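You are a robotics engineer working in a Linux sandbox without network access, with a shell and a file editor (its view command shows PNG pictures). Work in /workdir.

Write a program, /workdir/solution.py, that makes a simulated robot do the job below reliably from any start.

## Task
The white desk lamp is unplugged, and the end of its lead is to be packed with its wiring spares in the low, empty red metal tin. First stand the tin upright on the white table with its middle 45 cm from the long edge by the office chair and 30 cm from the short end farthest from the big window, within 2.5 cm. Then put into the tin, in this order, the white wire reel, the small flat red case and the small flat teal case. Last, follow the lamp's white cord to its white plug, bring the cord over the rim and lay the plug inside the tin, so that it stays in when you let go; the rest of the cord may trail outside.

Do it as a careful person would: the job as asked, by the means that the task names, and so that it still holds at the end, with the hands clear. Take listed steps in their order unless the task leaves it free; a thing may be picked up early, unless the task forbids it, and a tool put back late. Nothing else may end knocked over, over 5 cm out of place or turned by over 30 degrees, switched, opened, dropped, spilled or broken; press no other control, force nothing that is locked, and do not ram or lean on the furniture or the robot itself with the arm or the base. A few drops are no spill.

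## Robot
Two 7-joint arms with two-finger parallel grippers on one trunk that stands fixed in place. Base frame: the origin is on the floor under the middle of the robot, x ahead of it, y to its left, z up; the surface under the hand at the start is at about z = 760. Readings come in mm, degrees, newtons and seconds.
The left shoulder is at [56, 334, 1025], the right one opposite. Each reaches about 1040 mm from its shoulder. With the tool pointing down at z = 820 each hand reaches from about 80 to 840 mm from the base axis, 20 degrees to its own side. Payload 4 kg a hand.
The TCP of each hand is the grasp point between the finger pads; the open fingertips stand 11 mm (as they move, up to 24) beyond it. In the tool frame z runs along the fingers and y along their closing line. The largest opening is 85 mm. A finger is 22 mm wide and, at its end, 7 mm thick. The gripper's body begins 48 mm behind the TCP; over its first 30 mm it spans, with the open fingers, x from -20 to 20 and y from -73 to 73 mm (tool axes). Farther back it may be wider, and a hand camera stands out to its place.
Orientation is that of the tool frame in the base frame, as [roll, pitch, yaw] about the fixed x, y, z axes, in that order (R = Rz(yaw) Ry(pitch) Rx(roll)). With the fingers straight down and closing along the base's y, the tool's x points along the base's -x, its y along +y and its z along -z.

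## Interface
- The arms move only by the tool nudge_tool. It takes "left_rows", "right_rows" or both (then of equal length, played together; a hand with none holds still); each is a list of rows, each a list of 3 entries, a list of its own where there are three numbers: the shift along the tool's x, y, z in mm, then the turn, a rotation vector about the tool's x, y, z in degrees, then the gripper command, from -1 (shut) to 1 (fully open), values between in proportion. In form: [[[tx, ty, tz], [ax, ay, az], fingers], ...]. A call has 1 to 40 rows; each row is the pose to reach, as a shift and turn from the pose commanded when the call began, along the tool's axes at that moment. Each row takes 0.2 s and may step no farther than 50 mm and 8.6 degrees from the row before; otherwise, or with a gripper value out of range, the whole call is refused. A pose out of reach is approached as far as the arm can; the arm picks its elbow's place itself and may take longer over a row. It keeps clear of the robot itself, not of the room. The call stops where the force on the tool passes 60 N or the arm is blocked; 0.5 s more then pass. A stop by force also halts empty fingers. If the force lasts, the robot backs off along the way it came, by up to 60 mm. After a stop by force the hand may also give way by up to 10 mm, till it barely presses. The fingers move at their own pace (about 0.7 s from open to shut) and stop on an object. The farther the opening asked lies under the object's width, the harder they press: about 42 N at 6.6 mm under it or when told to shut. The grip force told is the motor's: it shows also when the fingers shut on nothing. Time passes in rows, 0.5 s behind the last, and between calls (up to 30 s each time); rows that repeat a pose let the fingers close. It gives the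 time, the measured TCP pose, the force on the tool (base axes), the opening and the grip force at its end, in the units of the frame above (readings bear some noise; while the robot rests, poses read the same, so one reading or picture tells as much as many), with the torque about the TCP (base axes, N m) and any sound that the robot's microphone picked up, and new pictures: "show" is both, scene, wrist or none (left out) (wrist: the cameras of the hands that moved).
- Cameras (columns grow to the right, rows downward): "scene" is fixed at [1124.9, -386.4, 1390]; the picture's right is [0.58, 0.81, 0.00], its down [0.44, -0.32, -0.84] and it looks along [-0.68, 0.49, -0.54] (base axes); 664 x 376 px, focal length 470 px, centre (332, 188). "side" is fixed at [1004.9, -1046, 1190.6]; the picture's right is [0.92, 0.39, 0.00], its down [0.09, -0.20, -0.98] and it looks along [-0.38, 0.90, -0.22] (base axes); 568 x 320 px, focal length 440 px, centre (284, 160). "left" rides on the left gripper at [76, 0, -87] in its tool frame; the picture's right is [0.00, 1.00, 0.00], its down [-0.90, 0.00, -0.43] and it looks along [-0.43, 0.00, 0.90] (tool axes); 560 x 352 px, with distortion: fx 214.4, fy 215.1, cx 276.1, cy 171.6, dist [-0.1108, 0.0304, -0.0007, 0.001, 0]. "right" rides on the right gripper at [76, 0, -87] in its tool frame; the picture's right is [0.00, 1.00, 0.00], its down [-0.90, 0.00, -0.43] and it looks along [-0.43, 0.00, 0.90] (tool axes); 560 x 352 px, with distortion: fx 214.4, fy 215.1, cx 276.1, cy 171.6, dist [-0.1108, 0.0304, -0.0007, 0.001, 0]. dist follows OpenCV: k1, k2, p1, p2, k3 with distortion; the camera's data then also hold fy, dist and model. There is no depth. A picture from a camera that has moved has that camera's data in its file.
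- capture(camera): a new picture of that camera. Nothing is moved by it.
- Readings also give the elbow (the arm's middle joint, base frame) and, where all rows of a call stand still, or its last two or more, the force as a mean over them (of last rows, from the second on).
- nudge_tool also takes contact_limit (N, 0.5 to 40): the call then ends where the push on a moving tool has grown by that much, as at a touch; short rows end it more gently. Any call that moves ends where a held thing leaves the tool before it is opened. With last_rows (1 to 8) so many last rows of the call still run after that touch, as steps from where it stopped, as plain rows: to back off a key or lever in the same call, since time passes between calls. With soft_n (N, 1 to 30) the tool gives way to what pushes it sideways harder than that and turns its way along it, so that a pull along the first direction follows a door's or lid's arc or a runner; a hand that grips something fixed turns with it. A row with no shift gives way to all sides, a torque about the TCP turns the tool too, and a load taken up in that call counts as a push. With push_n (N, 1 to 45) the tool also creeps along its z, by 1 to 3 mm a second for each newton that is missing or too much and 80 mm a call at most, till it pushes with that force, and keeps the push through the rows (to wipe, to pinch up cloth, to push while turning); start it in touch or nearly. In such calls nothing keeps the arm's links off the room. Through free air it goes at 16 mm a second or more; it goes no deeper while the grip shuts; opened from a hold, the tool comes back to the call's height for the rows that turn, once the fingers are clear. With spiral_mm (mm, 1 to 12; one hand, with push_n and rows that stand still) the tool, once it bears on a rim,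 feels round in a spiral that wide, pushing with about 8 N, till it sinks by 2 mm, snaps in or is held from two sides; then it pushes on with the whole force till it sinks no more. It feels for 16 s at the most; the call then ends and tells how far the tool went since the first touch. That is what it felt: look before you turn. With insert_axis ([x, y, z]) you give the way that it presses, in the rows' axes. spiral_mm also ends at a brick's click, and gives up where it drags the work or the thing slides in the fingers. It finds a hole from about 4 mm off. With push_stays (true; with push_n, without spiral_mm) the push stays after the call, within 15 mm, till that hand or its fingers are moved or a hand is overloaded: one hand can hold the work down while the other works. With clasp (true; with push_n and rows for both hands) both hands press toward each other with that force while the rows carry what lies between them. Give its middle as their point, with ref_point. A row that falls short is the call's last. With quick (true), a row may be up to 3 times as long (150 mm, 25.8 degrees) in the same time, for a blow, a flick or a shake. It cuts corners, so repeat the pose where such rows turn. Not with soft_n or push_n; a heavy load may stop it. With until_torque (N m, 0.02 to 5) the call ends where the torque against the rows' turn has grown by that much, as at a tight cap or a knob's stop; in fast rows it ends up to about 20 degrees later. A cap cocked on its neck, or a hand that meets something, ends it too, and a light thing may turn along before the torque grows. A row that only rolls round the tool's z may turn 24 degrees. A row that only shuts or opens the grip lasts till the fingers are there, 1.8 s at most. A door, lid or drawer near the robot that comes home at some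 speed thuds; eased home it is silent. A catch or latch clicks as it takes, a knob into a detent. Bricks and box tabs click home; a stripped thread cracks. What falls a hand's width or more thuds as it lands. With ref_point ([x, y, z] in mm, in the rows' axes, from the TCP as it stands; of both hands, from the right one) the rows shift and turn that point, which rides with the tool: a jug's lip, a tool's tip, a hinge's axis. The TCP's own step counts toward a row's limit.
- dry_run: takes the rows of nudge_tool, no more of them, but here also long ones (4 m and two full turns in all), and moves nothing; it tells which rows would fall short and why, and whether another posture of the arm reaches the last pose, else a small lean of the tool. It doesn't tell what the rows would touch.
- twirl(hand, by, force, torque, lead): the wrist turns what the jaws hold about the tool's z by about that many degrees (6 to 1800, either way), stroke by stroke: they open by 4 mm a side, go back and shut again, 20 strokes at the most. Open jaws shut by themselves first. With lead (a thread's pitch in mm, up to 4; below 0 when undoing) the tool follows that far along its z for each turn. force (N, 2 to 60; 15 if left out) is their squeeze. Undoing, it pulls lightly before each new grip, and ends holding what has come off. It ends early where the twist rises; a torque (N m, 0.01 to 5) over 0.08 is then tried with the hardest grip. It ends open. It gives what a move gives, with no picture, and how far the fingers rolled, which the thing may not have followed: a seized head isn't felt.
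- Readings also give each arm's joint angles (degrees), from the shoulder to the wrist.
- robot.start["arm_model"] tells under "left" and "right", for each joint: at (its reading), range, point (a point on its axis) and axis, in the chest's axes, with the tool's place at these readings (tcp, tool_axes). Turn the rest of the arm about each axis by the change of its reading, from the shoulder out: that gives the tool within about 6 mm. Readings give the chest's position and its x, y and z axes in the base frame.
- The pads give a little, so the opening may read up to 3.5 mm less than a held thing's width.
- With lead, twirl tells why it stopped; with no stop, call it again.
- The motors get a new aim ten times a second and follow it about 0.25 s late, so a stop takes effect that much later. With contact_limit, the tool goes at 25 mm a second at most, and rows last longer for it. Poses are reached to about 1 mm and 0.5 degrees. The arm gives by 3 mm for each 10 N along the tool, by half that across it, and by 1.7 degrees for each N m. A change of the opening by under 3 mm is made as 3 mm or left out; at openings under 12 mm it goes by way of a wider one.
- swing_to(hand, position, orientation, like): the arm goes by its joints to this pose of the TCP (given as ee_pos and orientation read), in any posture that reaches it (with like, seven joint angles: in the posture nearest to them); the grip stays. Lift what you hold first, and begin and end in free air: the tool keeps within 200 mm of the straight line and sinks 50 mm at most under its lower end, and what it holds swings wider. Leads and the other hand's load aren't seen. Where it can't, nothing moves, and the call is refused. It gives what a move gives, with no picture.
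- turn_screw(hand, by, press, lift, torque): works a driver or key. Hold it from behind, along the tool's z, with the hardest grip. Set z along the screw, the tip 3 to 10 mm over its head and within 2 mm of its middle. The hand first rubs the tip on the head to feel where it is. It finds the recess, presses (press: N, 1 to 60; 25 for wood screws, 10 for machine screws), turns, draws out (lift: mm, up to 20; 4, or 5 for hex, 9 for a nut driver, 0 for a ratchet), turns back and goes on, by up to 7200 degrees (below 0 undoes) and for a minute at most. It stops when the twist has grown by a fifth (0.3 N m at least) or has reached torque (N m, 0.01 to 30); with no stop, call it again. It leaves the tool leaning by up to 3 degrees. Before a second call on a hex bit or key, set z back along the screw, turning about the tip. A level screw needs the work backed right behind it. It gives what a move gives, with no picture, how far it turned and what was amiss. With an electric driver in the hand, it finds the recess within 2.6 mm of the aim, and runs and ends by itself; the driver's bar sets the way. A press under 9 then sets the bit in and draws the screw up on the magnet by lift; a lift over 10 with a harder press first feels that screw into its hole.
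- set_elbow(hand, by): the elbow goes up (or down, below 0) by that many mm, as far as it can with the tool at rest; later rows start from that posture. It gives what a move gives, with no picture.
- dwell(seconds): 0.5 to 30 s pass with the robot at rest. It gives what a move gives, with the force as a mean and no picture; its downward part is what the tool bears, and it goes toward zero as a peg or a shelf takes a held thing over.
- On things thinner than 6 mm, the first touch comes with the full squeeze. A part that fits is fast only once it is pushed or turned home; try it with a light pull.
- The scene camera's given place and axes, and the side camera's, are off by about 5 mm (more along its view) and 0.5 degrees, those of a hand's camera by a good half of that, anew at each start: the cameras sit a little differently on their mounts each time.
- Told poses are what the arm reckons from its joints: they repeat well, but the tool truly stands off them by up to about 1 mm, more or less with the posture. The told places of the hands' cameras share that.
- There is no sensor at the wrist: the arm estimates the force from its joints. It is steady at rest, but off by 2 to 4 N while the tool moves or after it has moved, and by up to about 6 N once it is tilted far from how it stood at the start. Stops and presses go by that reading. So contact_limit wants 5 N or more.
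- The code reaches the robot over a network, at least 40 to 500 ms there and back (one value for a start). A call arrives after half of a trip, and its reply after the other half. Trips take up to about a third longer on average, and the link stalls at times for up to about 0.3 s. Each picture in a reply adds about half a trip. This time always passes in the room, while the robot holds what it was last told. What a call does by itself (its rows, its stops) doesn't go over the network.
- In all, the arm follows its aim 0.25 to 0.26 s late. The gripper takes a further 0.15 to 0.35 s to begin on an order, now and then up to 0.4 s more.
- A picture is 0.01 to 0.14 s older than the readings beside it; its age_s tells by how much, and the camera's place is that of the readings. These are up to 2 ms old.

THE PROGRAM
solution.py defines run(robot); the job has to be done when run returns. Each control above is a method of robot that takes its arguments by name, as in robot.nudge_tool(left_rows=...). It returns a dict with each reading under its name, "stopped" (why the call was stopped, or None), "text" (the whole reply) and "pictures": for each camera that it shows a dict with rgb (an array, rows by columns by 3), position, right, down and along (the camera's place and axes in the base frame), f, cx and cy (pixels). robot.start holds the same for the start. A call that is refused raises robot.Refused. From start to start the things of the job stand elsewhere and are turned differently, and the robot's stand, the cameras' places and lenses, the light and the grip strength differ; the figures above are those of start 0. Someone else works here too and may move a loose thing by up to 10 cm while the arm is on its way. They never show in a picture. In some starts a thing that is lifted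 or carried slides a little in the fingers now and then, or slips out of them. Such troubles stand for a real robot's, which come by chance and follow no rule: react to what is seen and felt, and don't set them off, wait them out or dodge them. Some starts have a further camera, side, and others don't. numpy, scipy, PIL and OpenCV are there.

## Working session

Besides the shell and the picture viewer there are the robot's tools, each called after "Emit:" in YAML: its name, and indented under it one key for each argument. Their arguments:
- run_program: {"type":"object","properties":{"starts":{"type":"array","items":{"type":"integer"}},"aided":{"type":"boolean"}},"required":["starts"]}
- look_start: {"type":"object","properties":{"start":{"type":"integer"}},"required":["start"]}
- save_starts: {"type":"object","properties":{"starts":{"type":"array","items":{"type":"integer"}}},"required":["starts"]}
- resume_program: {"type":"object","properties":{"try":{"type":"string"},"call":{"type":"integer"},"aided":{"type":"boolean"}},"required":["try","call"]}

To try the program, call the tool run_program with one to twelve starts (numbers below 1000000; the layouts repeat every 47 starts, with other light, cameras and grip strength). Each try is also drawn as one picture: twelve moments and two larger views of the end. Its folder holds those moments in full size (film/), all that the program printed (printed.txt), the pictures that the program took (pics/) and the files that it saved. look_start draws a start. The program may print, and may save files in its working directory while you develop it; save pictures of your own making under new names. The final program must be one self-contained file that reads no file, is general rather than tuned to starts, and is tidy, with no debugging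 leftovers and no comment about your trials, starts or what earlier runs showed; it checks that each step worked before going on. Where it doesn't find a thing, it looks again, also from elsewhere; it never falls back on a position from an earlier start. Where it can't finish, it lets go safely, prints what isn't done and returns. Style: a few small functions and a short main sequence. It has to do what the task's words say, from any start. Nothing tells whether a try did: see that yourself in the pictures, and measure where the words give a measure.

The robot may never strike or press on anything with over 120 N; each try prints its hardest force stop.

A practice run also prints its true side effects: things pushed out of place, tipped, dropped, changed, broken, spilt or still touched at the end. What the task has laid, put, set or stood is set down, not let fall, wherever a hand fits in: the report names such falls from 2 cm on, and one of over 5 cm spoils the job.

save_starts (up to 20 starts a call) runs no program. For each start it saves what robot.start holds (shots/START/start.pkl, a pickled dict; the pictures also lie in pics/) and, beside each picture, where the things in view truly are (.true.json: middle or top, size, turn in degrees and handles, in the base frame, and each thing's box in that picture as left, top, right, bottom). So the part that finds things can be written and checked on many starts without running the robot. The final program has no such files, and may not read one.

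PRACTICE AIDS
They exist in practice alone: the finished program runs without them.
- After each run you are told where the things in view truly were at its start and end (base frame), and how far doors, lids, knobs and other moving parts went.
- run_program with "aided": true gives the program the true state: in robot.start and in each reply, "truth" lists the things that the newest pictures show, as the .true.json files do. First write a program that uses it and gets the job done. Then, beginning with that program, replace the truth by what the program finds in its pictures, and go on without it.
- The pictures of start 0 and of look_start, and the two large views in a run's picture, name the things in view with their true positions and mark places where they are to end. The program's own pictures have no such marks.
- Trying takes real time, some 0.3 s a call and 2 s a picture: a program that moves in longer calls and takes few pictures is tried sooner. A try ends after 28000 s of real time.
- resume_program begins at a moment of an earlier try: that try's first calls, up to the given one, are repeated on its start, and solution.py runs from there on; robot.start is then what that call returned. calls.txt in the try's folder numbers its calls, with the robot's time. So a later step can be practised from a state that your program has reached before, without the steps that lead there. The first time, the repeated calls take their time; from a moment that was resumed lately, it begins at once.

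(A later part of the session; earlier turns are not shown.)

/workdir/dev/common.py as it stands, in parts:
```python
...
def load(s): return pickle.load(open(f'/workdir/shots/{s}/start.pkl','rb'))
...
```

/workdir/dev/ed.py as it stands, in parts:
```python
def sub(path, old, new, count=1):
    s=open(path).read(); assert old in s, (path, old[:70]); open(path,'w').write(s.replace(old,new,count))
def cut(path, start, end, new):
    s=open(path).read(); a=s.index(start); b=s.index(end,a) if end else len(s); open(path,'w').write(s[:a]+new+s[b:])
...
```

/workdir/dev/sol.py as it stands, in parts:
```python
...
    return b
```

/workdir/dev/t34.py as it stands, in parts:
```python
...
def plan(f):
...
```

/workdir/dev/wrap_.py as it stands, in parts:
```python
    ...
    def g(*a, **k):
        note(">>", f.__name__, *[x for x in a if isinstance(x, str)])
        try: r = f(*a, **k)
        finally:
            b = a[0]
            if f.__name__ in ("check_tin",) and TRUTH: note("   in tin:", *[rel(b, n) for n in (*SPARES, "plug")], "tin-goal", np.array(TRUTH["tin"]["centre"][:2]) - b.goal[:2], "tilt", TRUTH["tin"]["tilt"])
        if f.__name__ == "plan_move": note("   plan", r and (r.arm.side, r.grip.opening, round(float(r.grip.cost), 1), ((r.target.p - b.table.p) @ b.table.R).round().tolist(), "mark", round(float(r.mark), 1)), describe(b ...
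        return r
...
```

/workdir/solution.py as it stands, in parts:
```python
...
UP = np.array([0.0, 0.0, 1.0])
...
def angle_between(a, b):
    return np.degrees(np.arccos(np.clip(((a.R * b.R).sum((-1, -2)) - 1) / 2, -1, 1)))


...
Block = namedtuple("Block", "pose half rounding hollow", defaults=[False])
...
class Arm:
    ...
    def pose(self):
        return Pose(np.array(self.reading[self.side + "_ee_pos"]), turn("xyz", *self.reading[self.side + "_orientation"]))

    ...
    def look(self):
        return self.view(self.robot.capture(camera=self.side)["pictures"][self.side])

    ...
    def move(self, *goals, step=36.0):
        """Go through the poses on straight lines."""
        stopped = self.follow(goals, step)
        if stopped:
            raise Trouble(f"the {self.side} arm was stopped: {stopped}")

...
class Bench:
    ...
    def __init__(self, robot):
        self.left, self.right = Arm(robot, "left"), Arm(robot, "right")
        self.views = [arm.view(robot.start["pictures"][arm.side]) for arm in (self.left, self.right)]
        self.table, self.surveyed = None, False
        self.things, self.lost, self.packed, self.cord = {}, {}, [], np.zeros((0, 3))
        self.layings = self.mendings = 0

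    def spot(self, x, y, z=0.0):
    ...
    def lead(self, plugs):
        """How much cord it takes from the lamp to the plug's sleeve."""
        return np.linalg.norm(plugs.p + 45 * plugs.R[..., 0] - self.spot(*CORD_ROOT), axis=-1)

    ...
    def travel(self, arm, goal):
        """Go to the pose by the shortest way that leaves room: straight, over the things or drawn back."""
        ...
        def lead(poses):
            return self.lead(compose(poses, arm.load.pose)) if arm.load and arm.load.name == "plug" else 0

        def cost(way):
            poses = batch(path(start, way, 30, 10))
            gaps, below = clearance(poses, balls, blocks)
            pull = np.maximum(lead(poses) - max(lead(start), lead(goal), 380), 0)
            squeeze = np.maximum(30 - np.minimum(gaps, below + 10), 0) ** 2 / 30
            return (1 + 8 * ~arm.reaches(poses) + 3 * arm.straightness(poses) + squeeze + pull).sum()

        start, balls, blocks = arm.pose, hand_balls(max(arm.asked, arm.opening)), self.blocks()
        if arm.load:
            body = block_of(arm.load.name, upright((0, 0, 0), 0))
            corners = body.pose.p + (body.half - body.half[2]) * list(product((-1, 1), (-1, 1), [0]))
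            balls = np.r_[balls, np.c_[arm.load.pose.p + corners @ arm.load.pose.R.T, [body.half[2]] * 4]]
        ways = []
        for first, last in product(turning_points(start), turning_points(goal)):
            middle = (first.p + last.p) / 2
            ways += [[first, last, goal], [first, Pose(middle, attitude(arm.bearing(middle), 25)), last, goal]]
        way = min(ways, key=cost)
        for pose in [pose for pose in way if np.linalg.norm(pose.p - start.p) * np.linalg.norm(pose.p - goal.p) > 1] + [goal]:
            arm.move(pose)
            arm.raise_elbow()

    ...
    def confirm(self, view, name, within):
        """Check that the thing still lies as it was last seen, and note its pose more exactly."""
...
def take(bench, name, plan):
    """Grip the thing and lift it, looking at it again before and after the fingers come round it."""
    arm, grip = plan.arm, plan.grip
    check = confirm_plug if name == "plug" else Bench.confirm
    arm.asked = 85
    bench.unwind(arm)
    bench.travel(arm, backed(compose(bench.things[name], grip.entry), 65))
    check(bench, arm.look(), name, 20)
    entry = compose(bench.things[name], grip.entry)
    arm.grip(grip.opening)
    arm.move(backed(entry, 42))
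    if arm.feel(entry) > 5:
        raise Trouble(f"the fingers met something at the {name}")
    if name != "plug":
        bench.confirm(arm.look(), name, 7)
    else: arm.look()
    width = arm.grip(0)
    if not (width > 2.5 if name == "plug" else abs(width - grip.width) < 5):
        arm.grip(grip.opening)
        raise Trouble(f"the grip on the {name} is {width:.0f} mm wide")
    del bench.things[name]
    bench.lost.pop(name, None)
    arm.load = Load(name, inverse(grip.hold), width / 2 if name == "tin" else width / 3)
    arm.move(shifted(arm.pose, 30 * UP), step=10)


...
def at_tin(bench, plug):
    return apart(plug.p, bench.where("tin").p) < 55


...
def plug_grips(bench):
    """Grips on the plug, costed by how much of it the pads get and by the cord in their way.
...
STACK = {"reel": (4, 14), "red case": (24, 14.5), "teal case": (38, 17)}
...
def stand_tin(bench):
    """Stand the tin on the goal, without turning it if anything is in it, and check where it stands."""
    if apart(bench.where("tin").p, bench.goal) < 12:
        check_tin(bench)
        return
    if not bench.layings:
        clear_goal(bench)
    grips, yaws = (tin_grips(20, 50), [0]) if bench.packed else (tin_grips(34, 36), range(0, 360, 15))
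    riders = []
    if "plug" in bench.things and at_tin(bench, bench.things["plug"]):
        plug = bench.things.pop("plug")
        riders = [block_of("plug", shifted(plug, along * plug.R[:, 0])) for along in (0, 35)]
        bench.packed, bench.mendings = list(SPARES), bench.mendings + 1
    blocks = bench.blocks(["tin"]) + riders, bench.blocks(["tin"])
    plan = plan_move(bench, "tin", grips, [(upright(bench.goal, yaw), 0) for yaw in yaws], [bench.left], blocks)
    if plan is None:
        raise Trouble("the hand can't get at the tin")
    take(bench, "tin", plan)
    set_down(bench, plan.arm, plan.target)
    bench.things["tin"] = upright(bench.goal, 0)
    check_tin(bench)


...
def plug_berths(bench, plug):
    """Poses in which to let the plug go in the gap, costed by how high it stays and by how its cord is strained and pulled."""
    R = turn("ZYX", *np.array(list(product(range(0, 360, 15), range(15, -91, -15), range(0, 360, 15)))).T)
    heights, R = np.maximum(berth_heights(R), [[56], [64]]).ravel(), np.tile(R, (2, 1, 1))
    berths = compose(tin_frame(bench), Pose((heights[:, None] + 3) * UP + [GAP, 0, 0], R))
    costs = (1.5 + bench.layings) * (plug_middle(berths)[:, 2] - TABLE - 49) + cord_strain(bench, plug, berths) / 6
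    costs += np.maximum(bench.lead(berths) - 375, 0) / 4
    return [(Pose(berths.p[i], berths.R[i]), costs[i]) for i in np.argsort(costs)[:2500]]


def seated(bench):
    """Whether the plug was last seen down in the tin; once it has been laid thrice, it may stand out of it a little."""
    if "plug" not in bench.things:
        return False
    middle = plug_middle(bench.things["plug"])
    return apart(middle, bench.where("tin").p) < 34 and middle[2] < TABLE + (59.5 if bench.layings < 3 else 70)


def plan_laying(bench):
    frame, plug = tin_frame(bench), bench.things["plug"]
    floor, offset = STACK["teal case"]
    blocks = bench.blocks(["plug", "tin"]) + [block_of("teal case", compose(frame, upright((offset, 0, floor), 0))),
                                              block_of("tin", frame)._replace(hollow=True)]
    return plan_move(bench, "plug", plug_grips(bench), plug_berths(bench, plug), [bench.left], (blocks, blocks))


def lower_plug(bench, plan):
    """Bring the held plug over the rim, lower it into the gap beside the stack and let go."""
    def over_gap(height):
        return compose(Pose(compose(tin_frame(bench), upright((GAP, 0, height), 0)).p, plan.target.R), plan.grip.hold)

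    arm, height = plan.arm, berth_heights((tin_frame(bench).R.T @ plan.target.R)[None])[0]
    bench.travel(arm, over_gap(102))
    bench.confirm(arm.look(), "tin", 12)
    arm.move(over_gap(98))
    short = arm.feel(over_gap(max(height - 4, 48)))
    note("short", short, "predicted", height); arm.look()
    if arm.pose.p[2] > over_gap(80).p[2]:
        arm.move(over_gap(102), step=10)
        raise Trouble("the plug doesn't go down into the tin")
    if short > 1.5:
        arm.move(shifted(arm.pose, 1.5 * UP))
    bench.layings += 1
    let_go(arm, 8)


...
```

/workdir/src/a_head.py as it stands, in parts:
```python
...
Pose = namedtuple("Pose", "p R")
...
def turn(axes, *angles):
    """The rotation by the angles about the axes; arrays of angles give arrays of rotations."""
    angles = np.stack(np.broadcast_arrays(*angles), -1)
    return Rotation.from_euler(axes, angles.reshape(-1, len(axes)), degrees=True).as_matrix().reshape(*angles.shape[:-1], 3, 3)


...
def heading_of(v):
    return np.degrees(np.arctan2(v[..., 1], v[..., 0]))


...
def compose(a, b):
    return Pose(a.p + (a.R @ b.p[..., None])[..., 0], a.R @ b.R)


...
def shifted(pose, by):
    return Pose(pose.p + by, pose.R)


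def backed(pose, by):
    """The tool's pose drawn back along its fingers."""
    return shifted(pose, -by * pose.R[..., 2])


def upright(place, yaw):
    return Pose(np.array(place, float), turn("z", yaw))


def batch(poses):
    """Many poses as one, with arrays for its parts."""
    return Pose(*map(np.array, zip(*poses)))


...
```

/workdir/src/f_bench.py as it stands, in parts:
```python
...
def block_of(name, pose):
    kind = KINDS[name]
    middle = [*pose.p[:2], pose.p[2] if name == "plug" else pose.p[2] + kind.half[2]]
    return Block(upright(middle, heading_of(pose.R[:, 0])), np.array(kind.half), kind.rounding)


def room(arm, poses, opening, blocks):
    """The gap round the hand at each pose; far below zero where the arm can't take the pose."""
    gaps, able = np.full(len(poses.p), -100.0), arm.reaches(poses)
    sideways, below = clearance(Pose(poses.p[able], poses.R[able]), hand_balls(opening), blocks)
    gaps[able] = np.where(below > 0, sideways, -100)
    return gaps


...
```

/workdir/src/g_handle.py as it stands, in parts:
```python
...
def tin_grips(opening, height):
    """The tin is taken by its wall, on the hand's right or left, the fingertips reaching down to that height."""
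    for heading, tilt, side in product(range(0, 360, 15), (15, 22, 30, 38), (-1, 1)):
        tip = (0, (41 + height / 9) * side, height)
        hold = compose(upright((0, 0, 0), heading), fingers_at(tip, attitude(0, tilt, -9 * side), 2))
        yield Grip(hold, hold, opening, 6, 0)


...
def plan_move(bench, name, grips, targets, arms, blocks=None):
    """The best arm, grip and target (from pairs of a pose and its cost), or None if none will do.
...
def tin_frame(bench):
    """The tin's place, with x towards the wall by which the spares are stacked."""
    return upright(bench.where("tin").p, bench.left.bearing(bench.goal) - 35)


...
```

```bash
cd /workdir; cat src/c_things.py src/c_zplug.py; cat dev/build.sh dev/rec.py dev/wrap_.py dev/res_lib.py dev/res5.py dev/ed.py dev/n.sh dev/k.sh dev/lay.py
```

```text
# ---------------------------------------------------------------- finding the tin, the reel and the cases

def circle(radius, height, count, sense=1.0):
    """Edge points and their outward normals, as rows of six."""
    angles = np.linspace(0, 2 * np.pi, count, endpoint=False)
    out = np.c_[np.cos(angles), np.sin(angles), 0 * angles]
    return np.c_[radius * out + height * UP, sense * out]


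def line(start, end, normal, count):
    return np.c_[np.linspace(start, end, count), np.tile(normal, (count, 1))]


CASE_EDGES = np.concatenate(
    [line((17.5, -21, 7), (17.5, 21, 7), (1, 0, 0), 10), line((-3.2, -18, 14), (-3.2, 18, 14), (-1, 0, 0), 8)]
    + [line((-1, 23.4 * side, 7), (15, 23.4 * side, 7), (0, side, 0), 5) for side in (-1, 1)]
    + [line((-14, 20 * side, 14), (-6, 20 * side, 14), (0, -side, 0), 3) for side in (-1, 1)]
    + [line((-14, 23.6 * side, 7), (-6, 23.6 * side, 7), (0, side, 0), 3) for side in (-1, 1)])

Kind = namedtuple("Kind", "tone spot edges half rounding width sure")
KINDS = {
    "tin": Kind("red", (42, 64, 80, 1), circle(49.5, 60, 48), (50, 50, 30), 50, 6, 0.6),
    "reel": Kind("pale", (6, 11, 21, -1), np.r_[circle(7.3, 20, 20, -1), circle(23.8, 20, 24)], (24, 24, 10), 24, 48, 0.8),
    "red case": Kind("red", (12, 34, 42, 1), CASE_EDGES, (19, 25, 7), 2, 50, 0.63),
    "teal case": Kind("teal", (12, 34, 42, 1), CASE_EDGES, (19, 25, 7), 2, 50, 0.56),
    "plug": Kind("grey", None, None, (22, 22, 22), 10, 36, 1.35),
}
SPARES = ("reel", "red case", "teal case")


def spots(view, image, spot, height, table, area, count):
    """The places on the table where a disc stands out most from the ring round it."""
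    u, v = np.meshgrid(np.arange(-40, area[0] + 40, 2.0), np.arange(-40, area[1] + 40, 2.0))
    points = table.p + np.stack([u, v, 0 * u + height], -1) @ table.R.T
    plan = sample(image, view.project(points))
    behind = (view.eye + (points - view.eye) * (view.eye[2] - TABLE) / (view.eye[2] - TABLE - height) - table.p) @ table.R
    known = np.isfinite(plan) & (behind[..., :2].min(-1) > 4)
    disc, inner, outer, sense = spot
    radius = 2 * np.hypot(*np.mgrid[-(outer // 2):outer // 2 + 1, -(outer // 2):outer // 2 + 1])
    means = []
    for part in (radius <= disc, (radius >= inner) & (radius <= outer)):
        kernel = np.float32(part / part.sum())
        share = cv2.filter2D(np.float32(known), -1, kernel, borderType=cv2.BORDER_CONSTANT)
        total = cv2.filter2D(np.where(known, plan, np.float32(0)), -1, kernel, borderType=cv2.BORDER_CONSTANT)
        means.append(np.where(share > 0.4, total / np.maximum(share, 0.4), np.nan))
    response = np.nan_to_num(sense * (means[0] - means[1])) * (u > 0) * (v > 0) * (u < area[0]) * (v < area[1])
    peaks = (response == ndimage.maximum_filter(response, 15)) & (response > 0.03)
    return points[peaks][np.argsort(-response[peaks])[:count]] - height * UP


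def edge_score(view, image, edges):
    def score(C, R, size):
        points = C[:, None] + edges[:, :3] @ R.transpose(0, 2, 1)
        normals = edges[:, 3:] @ R.transpose(0, 2, 1)
        steps = contrast(view, image, points, normals, max(size, 1.3 * view.millimetres(C[0])))
        marks = np.sign(steps) * np.log1p(np.abs(steps) / 0.06) / 2
        return np.nansum(marks, 1) / np.maximum(np.isfinite(marks).sum(1), 0.6 * len(edges))
    return score


def fit(view, image, name, places, spread=6.0):
    """The pose near one of the places in which the thing's edges suit the picture best, and how well."""
    yaws = range(0, 360, 30) if "case" in name else [0]
    C = np.repeat(places, len(yaws), axis=0)
    R = np.array([turn("z", yaw) for yaw in yaws] * len(places))
    if "case" in name:
        C = C - 6 * R[:, :, 0]
    C, R, scores = refine(edge_score(view, image, KINDS[name].edges), C, R, spread, np.eye(3)[:2], UP[None], keep=3)
    return Pose(C[0], R[0] if "case" in name else np.eye(3)), scores[0]


def camera_offset(view, opening):
    """How far the hand's camera truly sits from its told place (tool axes), judged by the outline of the fingertips."""
    tip, half = fingertip(opening) - 1, opening / 2 + 0.7
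    edges = np.concatenate([line((11, half + 1, tip), (11, half + 6, tip), (0, 0, 1), 4),
                            line((8, half, tip), (-6, half, tip), (0, -1, 0), 4),
                            line((-11, half, tip - 3), (-11, half, tip - 30), (-1, 0, 0), 4),
                            line((11, half + 7, tip - 2), (11, half + 7, tip - 12), (0, 1, 0), 4)])
    edges = np.r_[edges, edges * [1, -1, 1, 1, -1, 1]]

    def score(C, R, size):
        points = C[:, None] + edges[:, :3] @ view.tool.R.T
        steps = contrast(view, -view.grey, points, edges[:, 3:] @ view.tool.R.T, max(size, 0.8))
        return np.sqrt(np.clip(np.nan_to_num(steps), 0, 0.8)).mean(1)

    C = view.tool.p + np.array(list(product(np.arange(-8, 8.1, 1.6), repeat=3)))
    C = C[np.argsort(-score(C, None, 1.2))[:12]]
    C, _, scores = refine(score, C, np.tile(np.eye(3), (12, 1, 1)), 1.2, np.eye(3), np.zeros((1, 3)))
    return (view.tool.p - C[0]) @ view.tool.R, scores[0]

# ---------------------------------------------------------------- finding the plug

PLUG_HALF, PLUG_BEVEL = np.array([19.8, 17.7, 12.0]), 5.5
PLUG_BALLS = np.array([(*(corner * (PLUG_HALF - PLUG_BEVEL)), PLUG_BEVEL) for corner in np.array(list(product((-1, 1), repeat=3)))]
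                      + [(0, 9.5, -29, 2), (0, -9.5, -29, 2), (30, 0, 2.5, 4), (45, 0, 2.5, 2)])


def cordless(view, place):
    """The brightness map with bright lines as thin as the cord wiped out."""
    size = 2 * int(4 / view.millimetres(place) + 0.5) + 1
    image = cv2.morphologyEx(view.grey, cv2.MORPH_OPEN, cv2.getStructuringElement(cv2.MORPH_ELLIPSE, (size, size)))
    return np.where(view.hidden, np.float32(np.nan), cv2.GaussianBlur(image, (0, 0), 0.6))


def box_outline(C, R, eye):
    """The six straight edges that bound the plug's body as seen from the eye: middles, half lengths, normals, shares."""
    sight, axes, core = unit(C - eye)[:, None], R.transpose(0, 2, 1), PLUG_HALF - PLUG_BEVEL
    normals = unit(np.cross(axes, sight))
    normals = np.concatenate([normals, -normals], 1)
    middles = C[:, None] + (np.sign(np.round(normals @ R, 4)) * core) @ axes + PLUG_BEVEL * normals
    reach = np.tile(axes * core[:, None], (1, 2, 1))
    lengths = np.linalg.norm(np.cross(reach, sight), axis=-1)
    return middles, reach, normals, lengths / lengths.sum(1, keepdims=True)


def edge_marks(view, image, middles, reach, normals, gap, count, darker):
    """How clearly straight edges show, a brighter inside counting for more than a darker one."""
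    def mark(step):
        return np.log1p(np.minimum(np.abs(step), 0.25) / 0.03) * np.where(step.T > 0, 1, darker).T

    centre = view.project(middles)
    along, across = view.project(middles + reach) - centre, view.project(middles + gap * normals) - centre
    pixels = centre[:, :, None] + along[:, :, None] * np.linspace(-0.9, 0.9, count)[:, None]
    steps = np.nan_to_num(sample(image, pixels - across[:, :, None]) - sample(image, pixels + across[:, :, None]))
    return (mark(steps).mean(2) + mark(steps.mean(2))) / 2


def pin_marks(view, C, R, gap):
    """How clearly the two pins show as thin lines, where the plug's body doesn't hide them."""
    points = np.array(list(product([0], (-9.5, 9.5), (-18, -23, -28))))
    eye = ((view.eye - C)[:, None] @ R)
    through = points + eye * (-PLUG_HALF[2] - points[:, 2:]) / np.maximum(eye[..., 2:], 1)
    shown = np.clip((np.abs(through) - PLUG_HALF)[..., :2].max(-1) / 3, 0, 1)
    middles, across = C[:, None] + points @ R.transpose(0, 2, 1), (3 + gap) * unit(np.cross(R[:, :, 2], C - view.eye))[:, None]
    left, middle, right = (sample(view.maps["grey"], view.project(middles + side * across)) for side in (-1, 0, 1))
    ridge = np.maximum(np.minimum(left, right) - middle, 0.5 * (middle - np.maximum(left, right)))
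    return (np.nan_to_num(np.log1p(np.clip(ridge, 0, 0.2) / 0.03) - 0.4) * shown).mean(1)


def sleeve_marks(view, C, R, gap):
    """How clearly the cord's sleeve shows: bright against the table, but also shaded in front of the plug."""
    sight, sleeve = unit(C - view.eye), R[:, :, 0]
    away, normals = (sleeve * sight).sum(1), unit(np.cross(sleeve, sight))[:, None] * [[1], [-1]]
    middles = (C + 28 * sleeve + 2.5 * R[:, :, 2])[:, None] + 4.4 * normals
    darker = np.where(away < -0.7, 0.7, -0.3)
    marks = edge_marks(view, view.maps["grey"], middles, 5 * sleeve[:, None], normals, gap, 3, darker)
    return ((marks.mean(1) + marks.min(1)) / 2 - 0.4) * np.clip(2.2 * (0.75 - away), 0, 1)


def plug_score(views, place):
    """A score for poses of the plug (x towards its cord, pins along -z), by its outline, sleeve and pins."""
    bodies = [cordless(view, place) for view in views]

    def score(C, R, size):
        total = 0
        for view, body in zip(views, bodies):
            gap = 1.3 * view.millimetres(place) * max(1, size / 1.5)
            middles, reach, normals, shares = box_outline(C, R, view.eye)
            outline = (edge_marks(view, body, middles, reach, normals, gap, 5, 0.5) * shares).sum(1)
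            total = total + outline + 0.22 * sleeve_marks(view, C, R, gap) + 0.4 * pin_marks(view, C, R, gap)
        return total / len(views)
    return score


def plug_middle(plugs):
    """The middle of the whole plug, its pins included."""
    return plugs.p - 9.5 * plugs.R[..., 2]


def plug_foot(C, R):
    """The height of the plug's lowest point over the table."""
    return (C[:, 2:] + R[:, 2] @ PLUG_BALLS[:, :3].T - PLUG_BALLS[:, 3]).min(1) - TABLE


def resting(C, R):
    """A bonus for poses in which the plug can lie on the table, most likely on its pins."""
    foot = plug_foot(C, R)
    askew = 0.3 * np.minimum(np.abs(R[:, 2, 1]), 0.25) + 0.12 * (R[:, 2, 2] < -0.2) + np.maximum(-R[:, 2, 0] - 0.55, 0)
    return 0.08 - 0.03 * np.maximum(-foot - 2, 0) - 0.015 * np.maximum(foot - 2, 0) - askew


def fit_plug(views, place, bonus=resting):
    """The pose of the plug near the place, and how well it suits the pictures."""
    looks, random, on_table = plug_score(views, place), np.random.default_rng(0), bonus is resting

    def score(C, R, size):
        return looks(C, R, size) + bonus(C, R)

    angles = random.uniform(-1, 1, (8000, 3)) * [180, 50, 120]
    angles[:4000 * on_table, 2] = 0
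    R = Rotation.from_euler("ZYX", angles, degrees=True).as_matrix()
    C = place + 8 * random.normal(size=(8000, 3))
    C[:, 2] -= on_table * plug_foot(C, R)
    best = np.argsort(-score(C, R, 4.5))[:200]
    C, R, _ = refine(score, C[best], R[best], 4, np.eye(3), np.eye(3), 10, 12)
    C, R = np.repeat(C[:8], 8, 0), (R[:8, None] @ Rotation.create_group("D4").as_matrix()).reshape(-1, 3, 3)
    C, R, scores = refine(score, C, R, 2, np.eye(3), np.eye(3), 12, 24)
    return Pose(C[0], R[0]), scores[0]


def spot_plug(views, places, count):
    """The likeliest plugs round the given places on the table, as (pose, score), the best one first."""
    C = np.repeat(places + 28 * UP, 4, axis=0)
    R = np.tile([turn("z", yaw) for yaw in (0, 22, 45, 67)], (len(places), 1, 1))
    found = []
    for view in views:
        middles, reach, normals, shares = box_outline(C, R, view.eye)
        marks = edge_marks(view, cordless(view, places.mean(0)), middles, reach, normals, 5.0, 3, 0.25)
        scores = (np.sqrt(marks) * shares).sum(1)
        for _ in range(count):
            place = C[scores.argmax()]
            scores = np.where(np.linalg.norm(C - place, axis=1) < 35, -1, scores)
            showing = [other for other in views if np.isfinite(sample(other.maps["grey"], other.project(place)))]
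            if showing and all(apart(place, pose.p) > 20 for pose, _ in found):
                found.append(fit_plug(showing, place))
    return sorted(found, key=lambda plug: -plug[1])


def whitened(view, tin):
    """The view with its brightness in shares of the table's round the tin, so that only white things show edges."""
    level = np.nanmedian(sample(view.maps["grey"], view.project(tin.p + circle(75, 0, 40)[:, :3])))
    view = copy(view)
    view.grey = np.float32(0.3 * np.clip(np.exp(view.grey - level), 0.2, 1.3))
    view.maps = {"grey": view.grey}
    view.hide(view.hidden)
    return view


def fit_plug_at_tin(views, tin):
    """The pose of the plug in or on the tin, or None; its whole body has to be white, as a case's label is too."""
    def bonus(C, R):
        points = C[:, None] + inside @ R.transpose(0, 2, 1)
        white = [np.clip(np.nan_to_num(sample(view.grey, view.project(points)) - 0.15) / 0.06, 0, 1) for view in views]
        return np.mean(white, axis=(0, 2)) - 1 + 0.1 * R[:, 2, 2]

    views, inside = [whitened(view, tin) for view in views], np.array(list(product((-13, 0, 13), (-11, 0, 11), (-5, 7))))
    fits = [fit_plug(views, tin.p + tin.R @ place, bonus) for place in [(-22, 0, 52), (-10, 0, 70), (20, 0, 70)]]
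    pose, score = max(fits, key=lambda found: found[1])
    note("   plug in tin", (pose.p - 9.5 * pose.R[:, 2] - tin.p) @ tin.R, "body", (pose.p - tin.p) @ tin.R, "cord", pose.R[:, 0] @ tin.R, "top", pose.R[:, 2] @ tin.R, score * 100)
    return pose if score > 1.1 else None


def plug_distance(plug, points):
    """Signed distance of points from the plug's body."""
    q = np.abs((points - plug.p) @ plug.R) - PLUG_HALF + PLUG_BEVEL
    return np.linalg.norm(np.maximum(q, 0), axis=-1) - PLUG_BEVEL


def cord_marks(view, points, along):
    """By how much a line that runs this way through the points is brighter than both its sides."""
    def brightness(aside):
        return np.mean([sample(view.maps["grey"], view.project(points + aside + on * along)) for on in (-3, 0, 3)], 0)

    across = unit(np.cross(along, points - view.eye))
    left, right = (np.fmin(brightness(3.2 * side * across), brightness(4.6 * side * across)) for side in (-1, 1))
    return brightness(0) - np.maximum(left, right)


def cord_points(views, plug):
    """Points round the plug, 3 mm apart, that look like its cord in all the views."""
    points = np.random.default_rng(0).uniform([-85, -85, TABLE - plug.p[2]], [85, 85, 100], (250000, 3)) + plug.p
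    points = points[plug_distance(plug, points) > 5]
    for view in views:
        pixels, white = view.project(points), sample(view.grey, view.project(plug.p))
        ridges = sample(cv2.dilate(view.grey - cordless(view, plug.p), None), pixels)
        points = points[(ridges > 0.02) & (sample(view.grey, pixels) > white - 0.45)]
    ways = unit(np.array(list(product((-1.0, 0.0, 1.0), repeat=3))[:13]))
    marks = np.nan_to_num([np.min([cord_marks(view, points, way) for view in views], 0) for way in ways])
    return 3 * np.unique(np.round(points[marks.max(0) > 0.03] / 3), axis=0)
#!/bin/bash
cd /workdir
cat src/[a-z]_*.py dev/rec.py dev/wrap_.py "$@" > solution.py && python -c "import ast;ast.parse(open('solution.py').read())" && wc -l solution.py


# DEV ONLY
import pickle, time
LOG = []
TRUTH = {}
NAMES = {"scrap tin": "tin", "wire reel": "reel", "clip case": "red case", "washer case": "teal case", "desk lamp plug": "plug"}
_notes = open("notes.txt", "w")
def note(*a):
    s = " ".join(str(np.round(x, 1)) if isinstance(x, (np.ndarray, float, np.floating)) else str(x) for x in a)
    _notes.write(s + "\n"); _notes.flush()
class Recorder:
    def __init__(s, robot):
        s.r = robot; s.start = robot.start; s.Refused = robot.Refused; s.n = 0; s.tag = "start"; s.keep(robot.start, "start", {})
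    def keep(s, o, name, kw):
        import inspect
        who = ">".join(f.function for f in inspect.stack(0)[2:9][::-1] if f.function not in ("play", "call", "<module>", "run", "main", "<lambda>"))
        for t in o.get("truth") or []:
            TRUTH[NAMES.get(t["name"], t["name"])] = t
        if o.get("pictures"):
            LOG.append((s.n, who, o)); note(s.n, "pic", list(o["pictures"]), who)
        elif "left_ee_pos" in o:
            side = "right" if "right_rows" in kw or kw.get("hand") == "right" else "left"
            note(s.n, who, side[0], "t", o["time_s"], o[side + "_ee_pos"], o[side + "_orientation"], "F", o[side + "_ft_force"], "w", o[side + "_grip_width"], o[side + "_grasp_force"], [round(j) for j in o[side + "_joint angles"]], round(o[side + "_elbow"][2]), o["stopped"] or "", [l for l in o["text"].split("\n") if "sound" in l or "heard" in l] or "")
    def __getattr__(s, name):
        def call(*a, **kw):
            o = getattr(s.r, name)(*a, **kw); s.n += 1; s.keep(o, name, kw); return o
        return call
    def save(s):
        pickle.dump(LOG, open("log.pkl", "wb"))

_run = run
def rel(bench, n):
    t = TRUTH.get(n)
    if not t or "tin" not in TRUTH: return ""
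    R = turn("z", bench.left.bearing(bench.goal) - 35)
    return f"{n} {np.round((np.array(t['centre']) - np.r_[TRUTH['tin']['centre'][:2], 760]) @ R).astype(int).tolist()} t{t['tilt']}"
def _logged(f):
    def g(*a, **k):
        note(">>", f.__name__, *[x for x in a if isinstance(x, str)])
        try: r = f(*a, **k)
        finally:
            b = a[0]
            if f.__name__ in ("check_tin",) and TRUTH: note("   in tin:", *[rel(b, n) for n in (*SPARES, "plug")], "tin-goal", np.array(TRUTH["tin"]["centre"][:2]) - b.goal[:2], "tilt", TRUTH["tin"]["tilt"])
        if f.__name__ == "plan_move": note("   plan", r and (r.arm.side, r.grip.opening, round(float(r.grip.cost), 1), ((r.target.p - b.table.p) @ b.table.R).round().tolist(), "mark", round(float(r.mark), 1)), describe(b, r) if r and a[1] == "plug" else "")
        return r
    return g
for _n in ("stand_tin", "pack", "lay_plug", "fetch_plug", "fetch_near", "find_plug", "check_tin", "plan_move", "inspect_tin"):
    globals()[_n] = _logged(globals()[_n])
_fit_plug = fit_plug
def fit_plug(views, place, *a, **k):
    r = _fit_plug(views, place, *a, **k)
    if sys._getframe(1).f_code.co_name == "inspect_plug":
        b = sys._getframe(1).f_locals["bench"]; t = TRUTH.get("plug")
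        note("   plug", (r[0].p - b.table.p) @ b.table.R, "boot", heading_of(r[0].R[:, 0]) + 45, "pitch", np.degrees(np.arcsin(r[0].R[2, 0])), "roll", np.degrees(np.arcsin(r[0].R[2, 1])), "up", r[0].R[2, 2], "score", r[1] * 100, *(["err", r[0].p - 9.5 * r[0].R[:, 2] - t["centre"], wrap(heading_of(r[0].R[:, 1]) - t["yaw"]), "tilt", t["tilt"]] if t else []))
    return r
import sys
_fit = fit
def fit(view, image, name, places, *a):
    pose, score = _fit(view, image, name, places, *a)
    t = TRUTH.get(name)
    note("   fit", name, len(places), round(score * 100), pose.p[:2], *(["err", pose.p[:2] - t["centre"][:2], wrap(heading_of(pose.R[:, 0]) - t["yaw"] - 90) * ("case" in name)] if t else []))
    return pose, score
def run(robot):
    robot = Recorder(robot)
    try: RESUME(robot) if RESUME else _run(robot)
    finally: robot.save()
RESUME = None

def describe(b, r):
    e = compose(b.things["plug"], r.grip.entry); h = r.grip.hold; tip = backed(h, -fingertip(r.grip.width)).p @ h.R
    s = f"{ {35:'side',39:'end',24:'face',8:'sleeve'}[int(r.grip.width)] } askew {angle_between(h, r.grip.entry):.0f} tip {tip[0]:.0f},{tip[2]:.0f} tilt {np.degrees(np.arccos(-e.R[2, 2])):.0f} lean {np.degrees(np.arcsin(e.R[2, 1])):.0f} twist {b.left.twist(e):.0f} gap {room(b.left, batch([e]), r.grip.opening, b.blocks(['plug']))[0]:.0f}"
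    if "tin" in b.things and apart(r.target.p, b.things["tin"].p) < 40:
        Q = tin_frame(b).R.T @ r.target.R; t = compose(r.target, h)
        s += f" BERTH yaw {heading_of(Q[:, 0]):.0f} dip {np.degrees(np.arcsin(.9999*Q[2, 0])):.0f} roll {np.degrees(np.arctan2(Q[2, 1], Q[2, 2])):.0f} tilt {np.degrees(np.arccos(-t.R[2, 2])):.0f} lean {np.degrees(np.arcsin(t.R[2, 1])):.0f} twist {b.left.twist(t):.0f}"
    return s + f" strain {cord_strain(b, b.things['plug'], r.target):.0f}"
TOPS = [(1082, -474), (1153, -403), (1117, -438), (1117, -367), (1082, -403), (1153, -474)]
def make_bench(robot):
    bench = Bench.__new__(Bench)
    bench.left, bench.right = Arm(robot, "left"), Arm(robot, "right")
    bench.things, bench.lost, bench.packed, bench.cord, bench.layings, bench.mendings, bench.surveyed = {}, {}, list(SPARES), np.zeros((0, 3)), 0, 0, True
    bench.tried = []
    bench.left.look(); robot.capture(camera="scene")
    R = turn("z", -45); tin = np.r_[TRUTH["tin"]["centre"][:2], TABLE]
    bench.table = Pose(tin - R @ GOAL, R); bench.things["tin"] = upright(tin, 0)
    bench.things["plug"] = upright(TRUTH["plug"]["centre"], 0)
    return bench
def tell(robot, bench, tag):
    print(tag, rel(bench, "plug"), "tin", np.round(np.array(TRUTH["tin"]["centre"][:2]) - bench.goal[:2]), "lamp", TRUTH.get("desk lamp", {}).get("yaw"))
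def experiment(robot, berths):
    global plug_berths
    bench, every = make_bench(robot), plug_berths
    for yaw, dip, roll in berths:
        def narrow(bench, plug):
            R = turn("ZYX", *np.array(list(product((yaw,), (-dip,), (roll - 10, roll, roll + 10)))).T)
            h = np.maximum(berth_heights(R), [[56], [64]]).ravel(); R = np.tile(R, (2, 1, 1))
            b = compose(tin_frame(bench), Pose((h[:, None] + 3) * UP + [GAP, 0, 0], R))
            return [(Pose(b.p[i], b.R[i]), h[i] - 50 + 5 * (i % 3 != 1)) for i in range(6)]
        try:
            recover(bench)
            plug = fresh_plug(bench)
            plug_berths = narrow
            plan = None if at_tin(bench, plug) else plan_laying(bench)
            if at_tin(bench, plug):
                fetch_plug(bench); fresh_plug(bench); plan = plan_laying(bench)
            if plan is None: print(yaw, dip, roll, "no plan"); continue
            take(bench, "plug", plan); lower_plug(bench, plan); inspect_tin(bench); robot.capture(camera="scene")
            tell(robot, bench, f"{yaw} {dip} {roll} mark {plan.mark:.0f}")
        except Trouble as t: print(yaw, dip, roll, t)
def tuck(bench, limit, back):
    arm, plug = bench.left, bench.things["plug"]
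    spot = np.r_[(plug.p - back * plug.R[:, 0])[:2], TABLE]
    R = next(R for R in attitude(arm.bearing(spot), np.arange(10, 40)) if arm.reaches(fingers_at(spot + 130 * UP, R, 0)))
    bench.travel(arm, fingers_at(spot + 125 * UP, R, 0))
    arm.grip(0)
    arm.move(fingers_at(spot + (plug.p[2] - TABLE + 28) * UP, R, 0))
    short = arm.feel(fingers_at(spot + 48 * UP, R, 0), limit=limit)
    arm.look(); print("   pressed: tip at", round(48 + short), rel(bench, "plug"), arm.reading["left_ft_force"])
    arm.move(fingers_at(spot + 115 * UP, R, 0), step=10)
def RESUME(robot):
    bench = make_bench(robot); tell(robot, bench, "before")
    for limit, back in ((7, 5), (14, 5)):
        inspect_tin(bench); tuck(bench, limit, back); check_tin(bench); tell(robot, bench, f"after {limit}")
def sub(path, old, new, count=1):
    s=open(path).read(); assert old in s, (path, old[:70]); open(path,'w').write(s.replace(old,new,count))
def cut(path, start, end, new):
    s=open(path).read(); a=s.index(start); b=s.index(end,a) if end else len(s); open(path,'w').write(s[:a]+new+s[b:])
A,B,C,P,D,R,F,G,H,J=['/workdir/src/'+n+'.py' for n in 'a_head b_view c_things c_zplug d_arm e_room f_bench g_handle h_plug i_job'.split()]
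#!/bin/bash
# compact notes: n.sh run from to
sed -e 's/_run_module_as_main>_run_code>//; s/_run>//; s/g>//g; s/>follow//; s/; the commanded pose.*//; s/the force on the tool changed by as much as was asked/touch/' /workdir/runs/$1/notes.txt | grep -v ' pic ' | sed -n "${2:-1},${3:-999}p" | cut -c1-215
#!/bin/bash
for r in "$@"; do for d in /workdir/runs/$r; do echo "=== $(basename $d)"; /workdir/dev/n.sh $(basename $d) | grep -E '^(>> (fetch|lay|find)|   plug in|TROUBLE|short|survey plug|   plan.*strain|   in tin.*plug .-?[0-9]{1,2}, -?[0-9]{1,2},)' | cut -c1-200; done; done
import sys,glob,re
for pat in sys.argv[1:]:
  for d in sorted(glob.glob('/workdir/runs/'+pat)):
    plan=short=None; pl=''
    for l in open(d+'/notes.txt'):
        if l.startswith('   plug [') : pl=re.sub(r'.*boot','boot',l.split('score')[0]).strip(); pl=' '.join(str(round(float(x))) if re.match(r'-?[\d.]+$',x) else '' for x in pl.split()[:6]).split()
        if 'BERTH' in l: plan=l
        m=re.match(r'short ([\d.]+) predicted ([\d.]+)',l)
        if m: short=m.groups()
        if l.startswith('   plug in tin') and short:
            m=re.search(r"'mark', (-?[\d.]+)\) (\w+).*BERTH yaw (\S+) dip (\S+) roll (\S+) tilt (\S+).*strain (\d+)",plan)
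            v=[float(x) for x in re.findall(r'-?\d+\.\d*',l)]
            import numpy as np
            print(d[-11:].replace('_start',' '),str(pl).replace("'",""),m.group(2)[:4],'berth',*m.groups()[2:5],'str',m.group(7),'| pred %.0f stop %.0f'%(float(short[1]),max(float(short[1])-4,48)+float(short[0])),'| mid %.0f,%.0f,%.0f'%tuple(v[:3]),'yaw %.0f dip %.0f up %.1f'%(np.degrees(np.arctan2(v[7],v[6])),np.degrees(np.arcsin(np.clip(v[8],-1,1))),v[11]), 'sc',round(v[12]))
            short=None; pl=''
```

```bash
cd /workdir; ls; ls -d */ | head -50; ls tries 2>/dev/null | tail -30; cat dev/sol.py dev/last.py dev/show.py
```

```text
dev
pics
runs
shots
solution.py
src
start0
tmp
dev/
pics/
runs/
shots/
src/
start0/
tmp/
import types,glob
S=types.ModuleType('S'); S.__dict__['note']=lambda *a:None
exec(''.join(open(f).read() for f in sorted(glob.glob('/workdir/src/[a-z]_*.py'))),S.__dict__)
w=open('/workdir/dev/wrap_.py').read(); exec(w[w.index('def describe'):],S.__dict__)
import sys; sys.modules['S']=S
for c in ('Pose','Grip','Plan','Block'): getattr(S,c).__module__='S'
class Rb: start={}
def mkbench(table):
    b=S.Bench.__new__(S.Bench); b.left=S.Arm(Rb,'left'); b.right=S.Arm(Rb,'right'); b.table=table
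    b.things={'tin':S.upright(b.goal,0)}; b.lost={}; b.packed=list(S.SPARES); b.layings=b.mendings=0; b.tried=[]; b.surveyed=True
    return b
import sys,pickle,glob
from common import *
# for each laying: picture at release and the three checks afterwards
ims=[]
for pat in sys.argv[1:]:
  for d in sorted(glob.glob('/workdir/runs/'+pat)):
    L=pickle.load(open(d+'/log.pkl','rb'))
    for i,(n,w,o) in enumerate(L):
        if w.endswith('lower_plug>look') and L[i-1][1].endswith('lower_plug>look'):
            for n,w,o in L[i:i+4]:
                im=o['pictures']['left']['rgb']; ims.append(lab(cv2.resize(im[70:290,165:385],(220,220)),f'{d[-5:]} {n}'))
            while len(ims)%4: ims.append(ims[-1]*0)
sheet(ims,4 if len(ims)<=12 else 8,'/workdir/tmp/a.png')
import sys,pickle,glob
from common import *
ims=[]
for a in sys.argv[2:]:
    run,ns=a.split(':'); L={n:(w,o) for n,w,o in pickle.load(open(glob.glob(f'/workdir/runs/{run}')[0]+'/log.pkl','rb'))}
    for n in ns.split(','):
        n=list(L)[int(n)] if int(n)<0 else int(n)
        for k,p in L[n][1]['pictures'].items():
            ims.append(lab(p['rgb'],f'{run[-7:]} {n} {k}'))
sheet(ims,int(sys.argv[1]),'/workdir/tmp/a.png')
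```

```bash
cd /workdir; ls runs | tail -40 | tr '\n' ' '; dev/k.sh '016*30' ; dev/n.sh $(basename runs/016*30) | grep -E 'tin-goal|fit tin|TROUBLE|>> stand' | cut -c1-200 | tail -50
```

```text
013_start57 013_start58 013_start61 013_start62 013_start63 013_start64 014_start47 014_start48 014_start49 014_start51 014_start52 014_start53 014_start64 014_start66 015_start20 015_start21 015_start22 015_start23 015_start24 015_start25 015_start26 015_start27 016_start28 016_start29 016_start30 016_start31 016_start32 016_start33 016_start34 016_start35 017_start32 018_start32 019_start32 020_start32 021_start32 022_start31 023_start33 024_start28 025_start31 026_start30 === 016_start30
survey plug [195.8 893.1  27.5] 255.4
>> fetch_near reel
short 0.3
short 1.2
>> fetch_near teal case
short 0.9
>> lay_plug
   plan ('left', 30, 37.6, [281.0, 456.0, 59.0], 'mark', -57.9) sleeve askew 0 tip 1,-26 tilt 46 lean -46 twist 96 gap 13 BERTH yaw -120 dip 75 roll 105 tilt 9 lean 1 twist 29 strain 50
>> fetch_plug
   plan ('left', 54, 18.3, [157.0, 685.0, 27.0], 'mark', -87.2) side askew 0 tip -10,4 tilt 61 lean 0 twist 20 gap 1 strain 2
   plan ('left', 60, 6.5, [281.0, 456.0, 59.0], 'mark', -16.3) side askew 0 tip 0,-8 tilt 40 lean 1 twist 30 gap 30 BERTH yaw -75 dip 60 roll -0 tilt 24 lean 0 twist 70 strain 30
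short 20.6 predicted 53.5
   plug in tin [-20.6  -7.   60.2] body [-20.7   1.5  64.5] cord [ 0.  -0.4  0.9] top [-0.   0.9  0.4] 165.1
TROUBLE the plug doesn't lie down in the tin
>> lay_plug
   plug in tin [-20.9  -6.6  61.4] body [-21.1   2.   65.4] cord [-0.  -0.4  0.9] top [-0.   0.9  0.4] 168.9
   plan ('left', 60, 8.0, [283.0, 461.0, 59.0], 'mark', -17.9) side askew 0 tip 0,-8 tilt 19 lean 1 twist 55 gap 14 BERTH yaw -75 dip 60 roll -0 tilt 24 lean 0 twist 70 strain 15
short 24.6 predicted 53.5
   plug in tin [-21.8  -5.   60.3] body [-20.4   1.4  67.1] cord [ 0.3 -0.7  0.6] top [0.2 0.7 0.7] 157.5
TROUBLE the plug doesn't lie down in the tin
TROUBLE the hand can't get at the tin
>> lay_plug
   plug in tin [-21.9  -4.8  59.6] body [-20.3   1.6  66.5] cord [ 0.3 -0.7  0.6] top [0.2 0.7 0.7] 156.3
   plan ('left', 30, 16.0, [280.0, 471.0, 62.0], 'mark', -30.2) sleeve askew 0 tip 31,-7 tilt 18 lean -12 twist 96 gap 16 BERTH yaw -75 dip 45 roll -15 tilt 29 lean -17 twist 100 strain 11
short 14.4 predicted 58.5
   plug in tin [-21.7  -8.7  59.3] body [-21.6  -1.6  65.6] cord [ 0.  -0.7  0.7] top [0.  0.7 0.7] 176.6
   fit tin 3 111 [647.3  -9.1]
>> stand_tin
   fit tin 1 120 [651.7  -5.6]
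   fit tin 1 117 [651.5  -5.9]
   fit tin 1 120 [785.5 112.4]
   fit tin 1 120 [785.1 110.9]
   fit tin 1 120 [786.4 111.4]
   fit tin 1 117 [786.8 110.1]
   fit tin 1 120 [787.2 111.4]
   fit tin 1 120 [787.  109.9]
   fit tin 1 119 [788.2 111. ]
   fit tin 1 106 [787.  111.8]
   fit tin 1 118 [793.8 114. ]
TROUBLE the plug doesn't lie down in the tin
   fit tin 1 117 [793.6 113.7]
   fit tin 1 106 [793.3 116.7]
   fit tin 1 117 [798.4 123. ]
TROUBLE the plug doesn't lie down in the tin
>> stand_tin
TROUBLE the hand can't get at the tin
   fit tin 1 118 [798.6 122.8]
   fit tin 1 119 [795.5 120.3]
   fit tin 1 117 [799.1 122.3]
```

```bash
cd /workdir/dev; cat > t50.py <<'E'
from sol import *
import numpy as np
from itertools import product
for corner in [(1082-333-0,-474+544),(1117-333,-438+544),(1153-333,-403+544),(1117-333,-367+544),(1082-333,-403+544),(1153-333,-474+544)]:
    R=S.turn('z',-45); goal=np.r_[corner,760.]
    b=mkbench(S.Pose(goal-R@S.GOAL,R))
    out=[]
    for off in [(12,12),(-15,15),(15,-15),(-15,-15),(0,25)]:
        b.things['tin']=S.upright(goal+[*off,0],0)
        for yaw,dip in [(-75,45),(90,15)]:
            fr=S.tin_frame(b); plug=S.compose(fr,S.Pose(np.array([-20,0,64.]),S.turn('ZY',yaw,-dip)))
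            riders=[S.block_of("plug", S.shifted(plug, a*plug.R[:,0])) for a in (0,35)]
            blocks=b.blocks(['tin'])+riders, b.blocks(['tin'])
            p=S.plan_move(b,'tin',S.tin_grips(20,50),[(S.upright(b.goal,0),0)],[b.left],blocks)
            out.append(p and round(p.mark))
    print(corner,out)
E
python t50.py
```

```text
(749, 70) [1, 18, 1, 18, 1, 15, 1, 17, 1, 18]
(784, 106) [-2, 15, 2, 17, -2, 15, 2, 17, 2, 17]
(820, 141) [2, 15, 2, 15, 3, 15, 3, 15, 2, 15]
(784, 177) [3, 16, 3, 16, 3, 16, 3, 16, 3, 16]
(749, 141) [2, 18, 2, 18, 2, 17, 2, 18, 2, 18]
(820, 70) [None, 14, None, 14, None, 14, None, 14, None, 14]
```

```bash
cd /workdir/dev; cat > t51.py <<'E'
from sol import *
import numpy as np
from itertools import product
R=S.turn('z',-45); goal=np.r_[820,70,760.]
b=mkbench(S.Pose(goal-R@S.GOAL,R))
b.things['tin']=S.upright(goal+[12,12,0],0)
fr=S.tin_frame(b); print(S.heading_of(fr.R[:,0]))
plug=S.compose(fr,S.Pose(np.array([-20,0,64.]),S.turn('ZY',-75,-45)))
riders=[S.block_of("plug", S.shifted(plug, a*plug.R[:,0])) for a in (0,35)]
gs=list(S.tin_grips(20,50)); P=S.compose(b.things['tin'],S.batch(g.entry for g in gs))
g0=S.room(b.left,P,20,b.blocks(['tin'])); g1=S.room(b.left,P,20,riders[:1]); g2=S.room(b.left,P,20,riders[1:]); g3=S.room(b.left,S.backed(P,50),20,riders)
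for (h,t,s),a,c,d,e in zip(product(range(0, 360, 15), (15, 22, 30, 38), (-1, 1)),g0,g1,g2,g3):
    if a>-50: print(h,t,s,round(a),round(c),round(d),round(e))
E
python t51.py
```

```text
-54.108985720906524
0 15 1 30 -12 -8 12
0 22 1 30 -12 -11 10
0 30 -1 30 13 -14 8
0 30 1 30 -12 -11 9
0 38 -1 30 13 -17 7
0 38 1 30 -13 -10 10
15 15 1 30 -13 -15 7
15 22 1 30 -13 -17 6
15 30 1 30 -13 -15 7
15 38 -1 30 14 -9 14
15 38 1 30 -12 -18 6
30 15 1 30 -13 -17 1
30 22 1 30 -13 -19 2
30 30 1 30 -14 -20 1
30 38 1 30 -14 -19 3
45 15 1 30 -12 -20 -2
45 22 1 30 -11 -20 -2
45 30 1 30 -11 -20 -2
45 38 1 30 -11 -20 -2
60 15 1 30 -10 -23 -8
60 22 1 30 -10 -21 -9
60 30 1 30 -10 -21 -7
60 38 1 30 -10 -23 -9
255 15 -1 30 -11 -17 -4
270 15 -1 30 -8 -19 -8
270 22 -1 30 -7 -19 -4
270 30 -1 30 -8 -14 0
270 38 -1 30 -8 -10 4
285 15 -1 30 -4 -21 -9
285 22 -1 30 -6 -22 -10
285 30 -1 30 -6 -20 -4
285 38 -1 30 -6 -16 1
300 15 -1 30 2 -21 -11
300 22 -1 30 -1 -19 -10
300 30 -1 30 -4 -21 -11
300 38 -1 30 -7 -19 -5
315 15 -1 30 5 -23 -6
315 22 -1 30 2 -22 -8
315 30 -1 30 -1 -21 -6
315 38 -1 30 -3 -24 -8
315 38 1 30 -6 8 13
330 15 -1 30 8 -19 -1
330 22 -1 30 7 -19 -2
330 22 1 25 -4 5 12
330 30 -1 30 4 -20 -1
330 30 1 30 -5 2 8
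330 38 -1 30 1 -19 -1
330 38 1 30 -9 3 7
345 22 -1 30 10 -19 3
345 22 1 30 -6 -3 9
345 30 -1 30 9 -19 2
345 30 1 30 -10 -5 7
345 38 -1 30 8 -18 3
345 38 1 30 -8 -4 7
```

```bash
cd /workdir/dev; python - <<'E'
from ed import *
sub(G,"    else: arm.look()\n","    else: arm.look()  # DEV\n")
sub(G,"arm.move(shifted(arm.pose, 30 * UP), step=10)","arm.move(shifted(arm.pose, (45 if name == \"plug\" else 30) * UP), step=10)")
sub(F,"max(lead(start), lead(goal), 380), 0)","max(lead(start), lead(goal)) - 10, 0)")
sub(F,"""            balls = np.r_[balls, np.c_[arm.load.pose.p + corners @ arm.load.pose.R.T, [body.half[2]] * 4]]
""","""            radius = body.half[2] + 18 * (arm.load.name == "plug")
            balls = np.r_[balls, np.c_[arm.load.pose.p + corners @ arm.load.pose.R.T, [radius] * 4]]
""")
sub(F,"        self.layings = self.mendings = 0\n","        self.layings, self.mendings, self.berths = 0, 0, []\n")
sub(J,"""        riders = [block_of("plug", shifted(plug, along * plug.R[:, 0])) for along in (0, 35)]
""","""        riders = [block_of("plug", plug), Block(upright(plug.p + 34 * plug.R[:, 0], 0), np.full(3, 9), 9)]
""")
sub(J,"range(15, -91, -15)","range(0, -91, -15)")
sub(J,"""    costs += np.maximum(bench.lead(berths) - 375, 0) / 4
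""","""    costs += np.maximum(bench.lead(berths) - 375, 0) / 4 + 6 * (berths.R[:, 2, 0] < 0.1)
    costs += sum(np.maximum(60 - angle_between(tried, berths), 0) / 3 for tried in bench.berths)
""")
sub(J,"(59.5 if bench.layings < 3 else 70)","(62 if bench.layings < 3 else 70)")
cut(J,"def plan_laying","def lower_plug",'''def plan_laying(bench):
    """A grip and a berth for the plug; to take it off the tin, the fingers stay above the rim, so as not to clamp the wall."""
    frame, plug = tin_frame(bench), bench.things["plug"]
    floor, offset = STACK["teal case"]
    tin, others = block_of("tin", frame), bench.blocks(["plug", "tin"])
    here = others + [tin._replace(half=np.array([80, 80, 30]), rounding=80) if at_tin(bench, plug) else tin]
    there = others + [block_of("teal case", compose(frame, upright((offset, 0, floor), 0))), tin._replace(hollow=True)]
    return plan_move(bench, "plug", plug_grips(bench), plug_berths(bench, plug), [bench.left], (here, there))


''')
sub(J,"""    bench.travel(arm, over_gap(102))
    bench.confirm(arm.look(), "tin", 12)
    arm.move(over_gap(98))
""","""    bench.travel(arm, over_gap(112))
    bench.confirm(arm.look(), "tin", 12)
    arm.move(over_gap(102))
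    bench.berths.append(plan.target)
""")
sub(J,"        arm.move(over_gap(102), step=10)\n","        arm.move(over_gap(112), step=10)\n")
sub('sol.py',"b.tried=[]","b.berths=[]")
sub('res_lib.py',"bench.tried = []","bench.berths = []")
E
sed -i 's/riders=.*/riders=[S.block_of("plug", plug), S.Block(S.upright(plug.p + 34 * plug.R[:, 0], 0), np.full(3, 9), 9)]/' t50.py; python t50.py
cat > /workdir/dev/final.sh <<'E'
#!/bin/bash
cd /workdir
cat src/[a-z]_*.py | grep -vE '^\s*note\(|# DEV$' > solution.py && python -c "import ast;ast.parse(open('solution.py').read())" && wc -l solution.py
E
chmod +x final.sh; ./build.sh
```

```text
(749, 70) [14, 18, 14, 18, 10, 15, 13, 17, 14, 18]
(784, 106) [13, 15, 13, 17, 8, 15, 13, 17, 13, 17]
(820, 141) [7, 15, 7, 15, 6, 15, 7, 15, 7, 15]
(784, 177) [12, 16, 12, 16, 11, 16, 12, 16, 12, 16]
(749, 141) [14, 18, 15, 18, 14, 17, 15, 18, 15, 18]
(820, 70) [8, 14, 8, 14, 3, 14, 8, 14, 8, 14]
1458 solution.py
```

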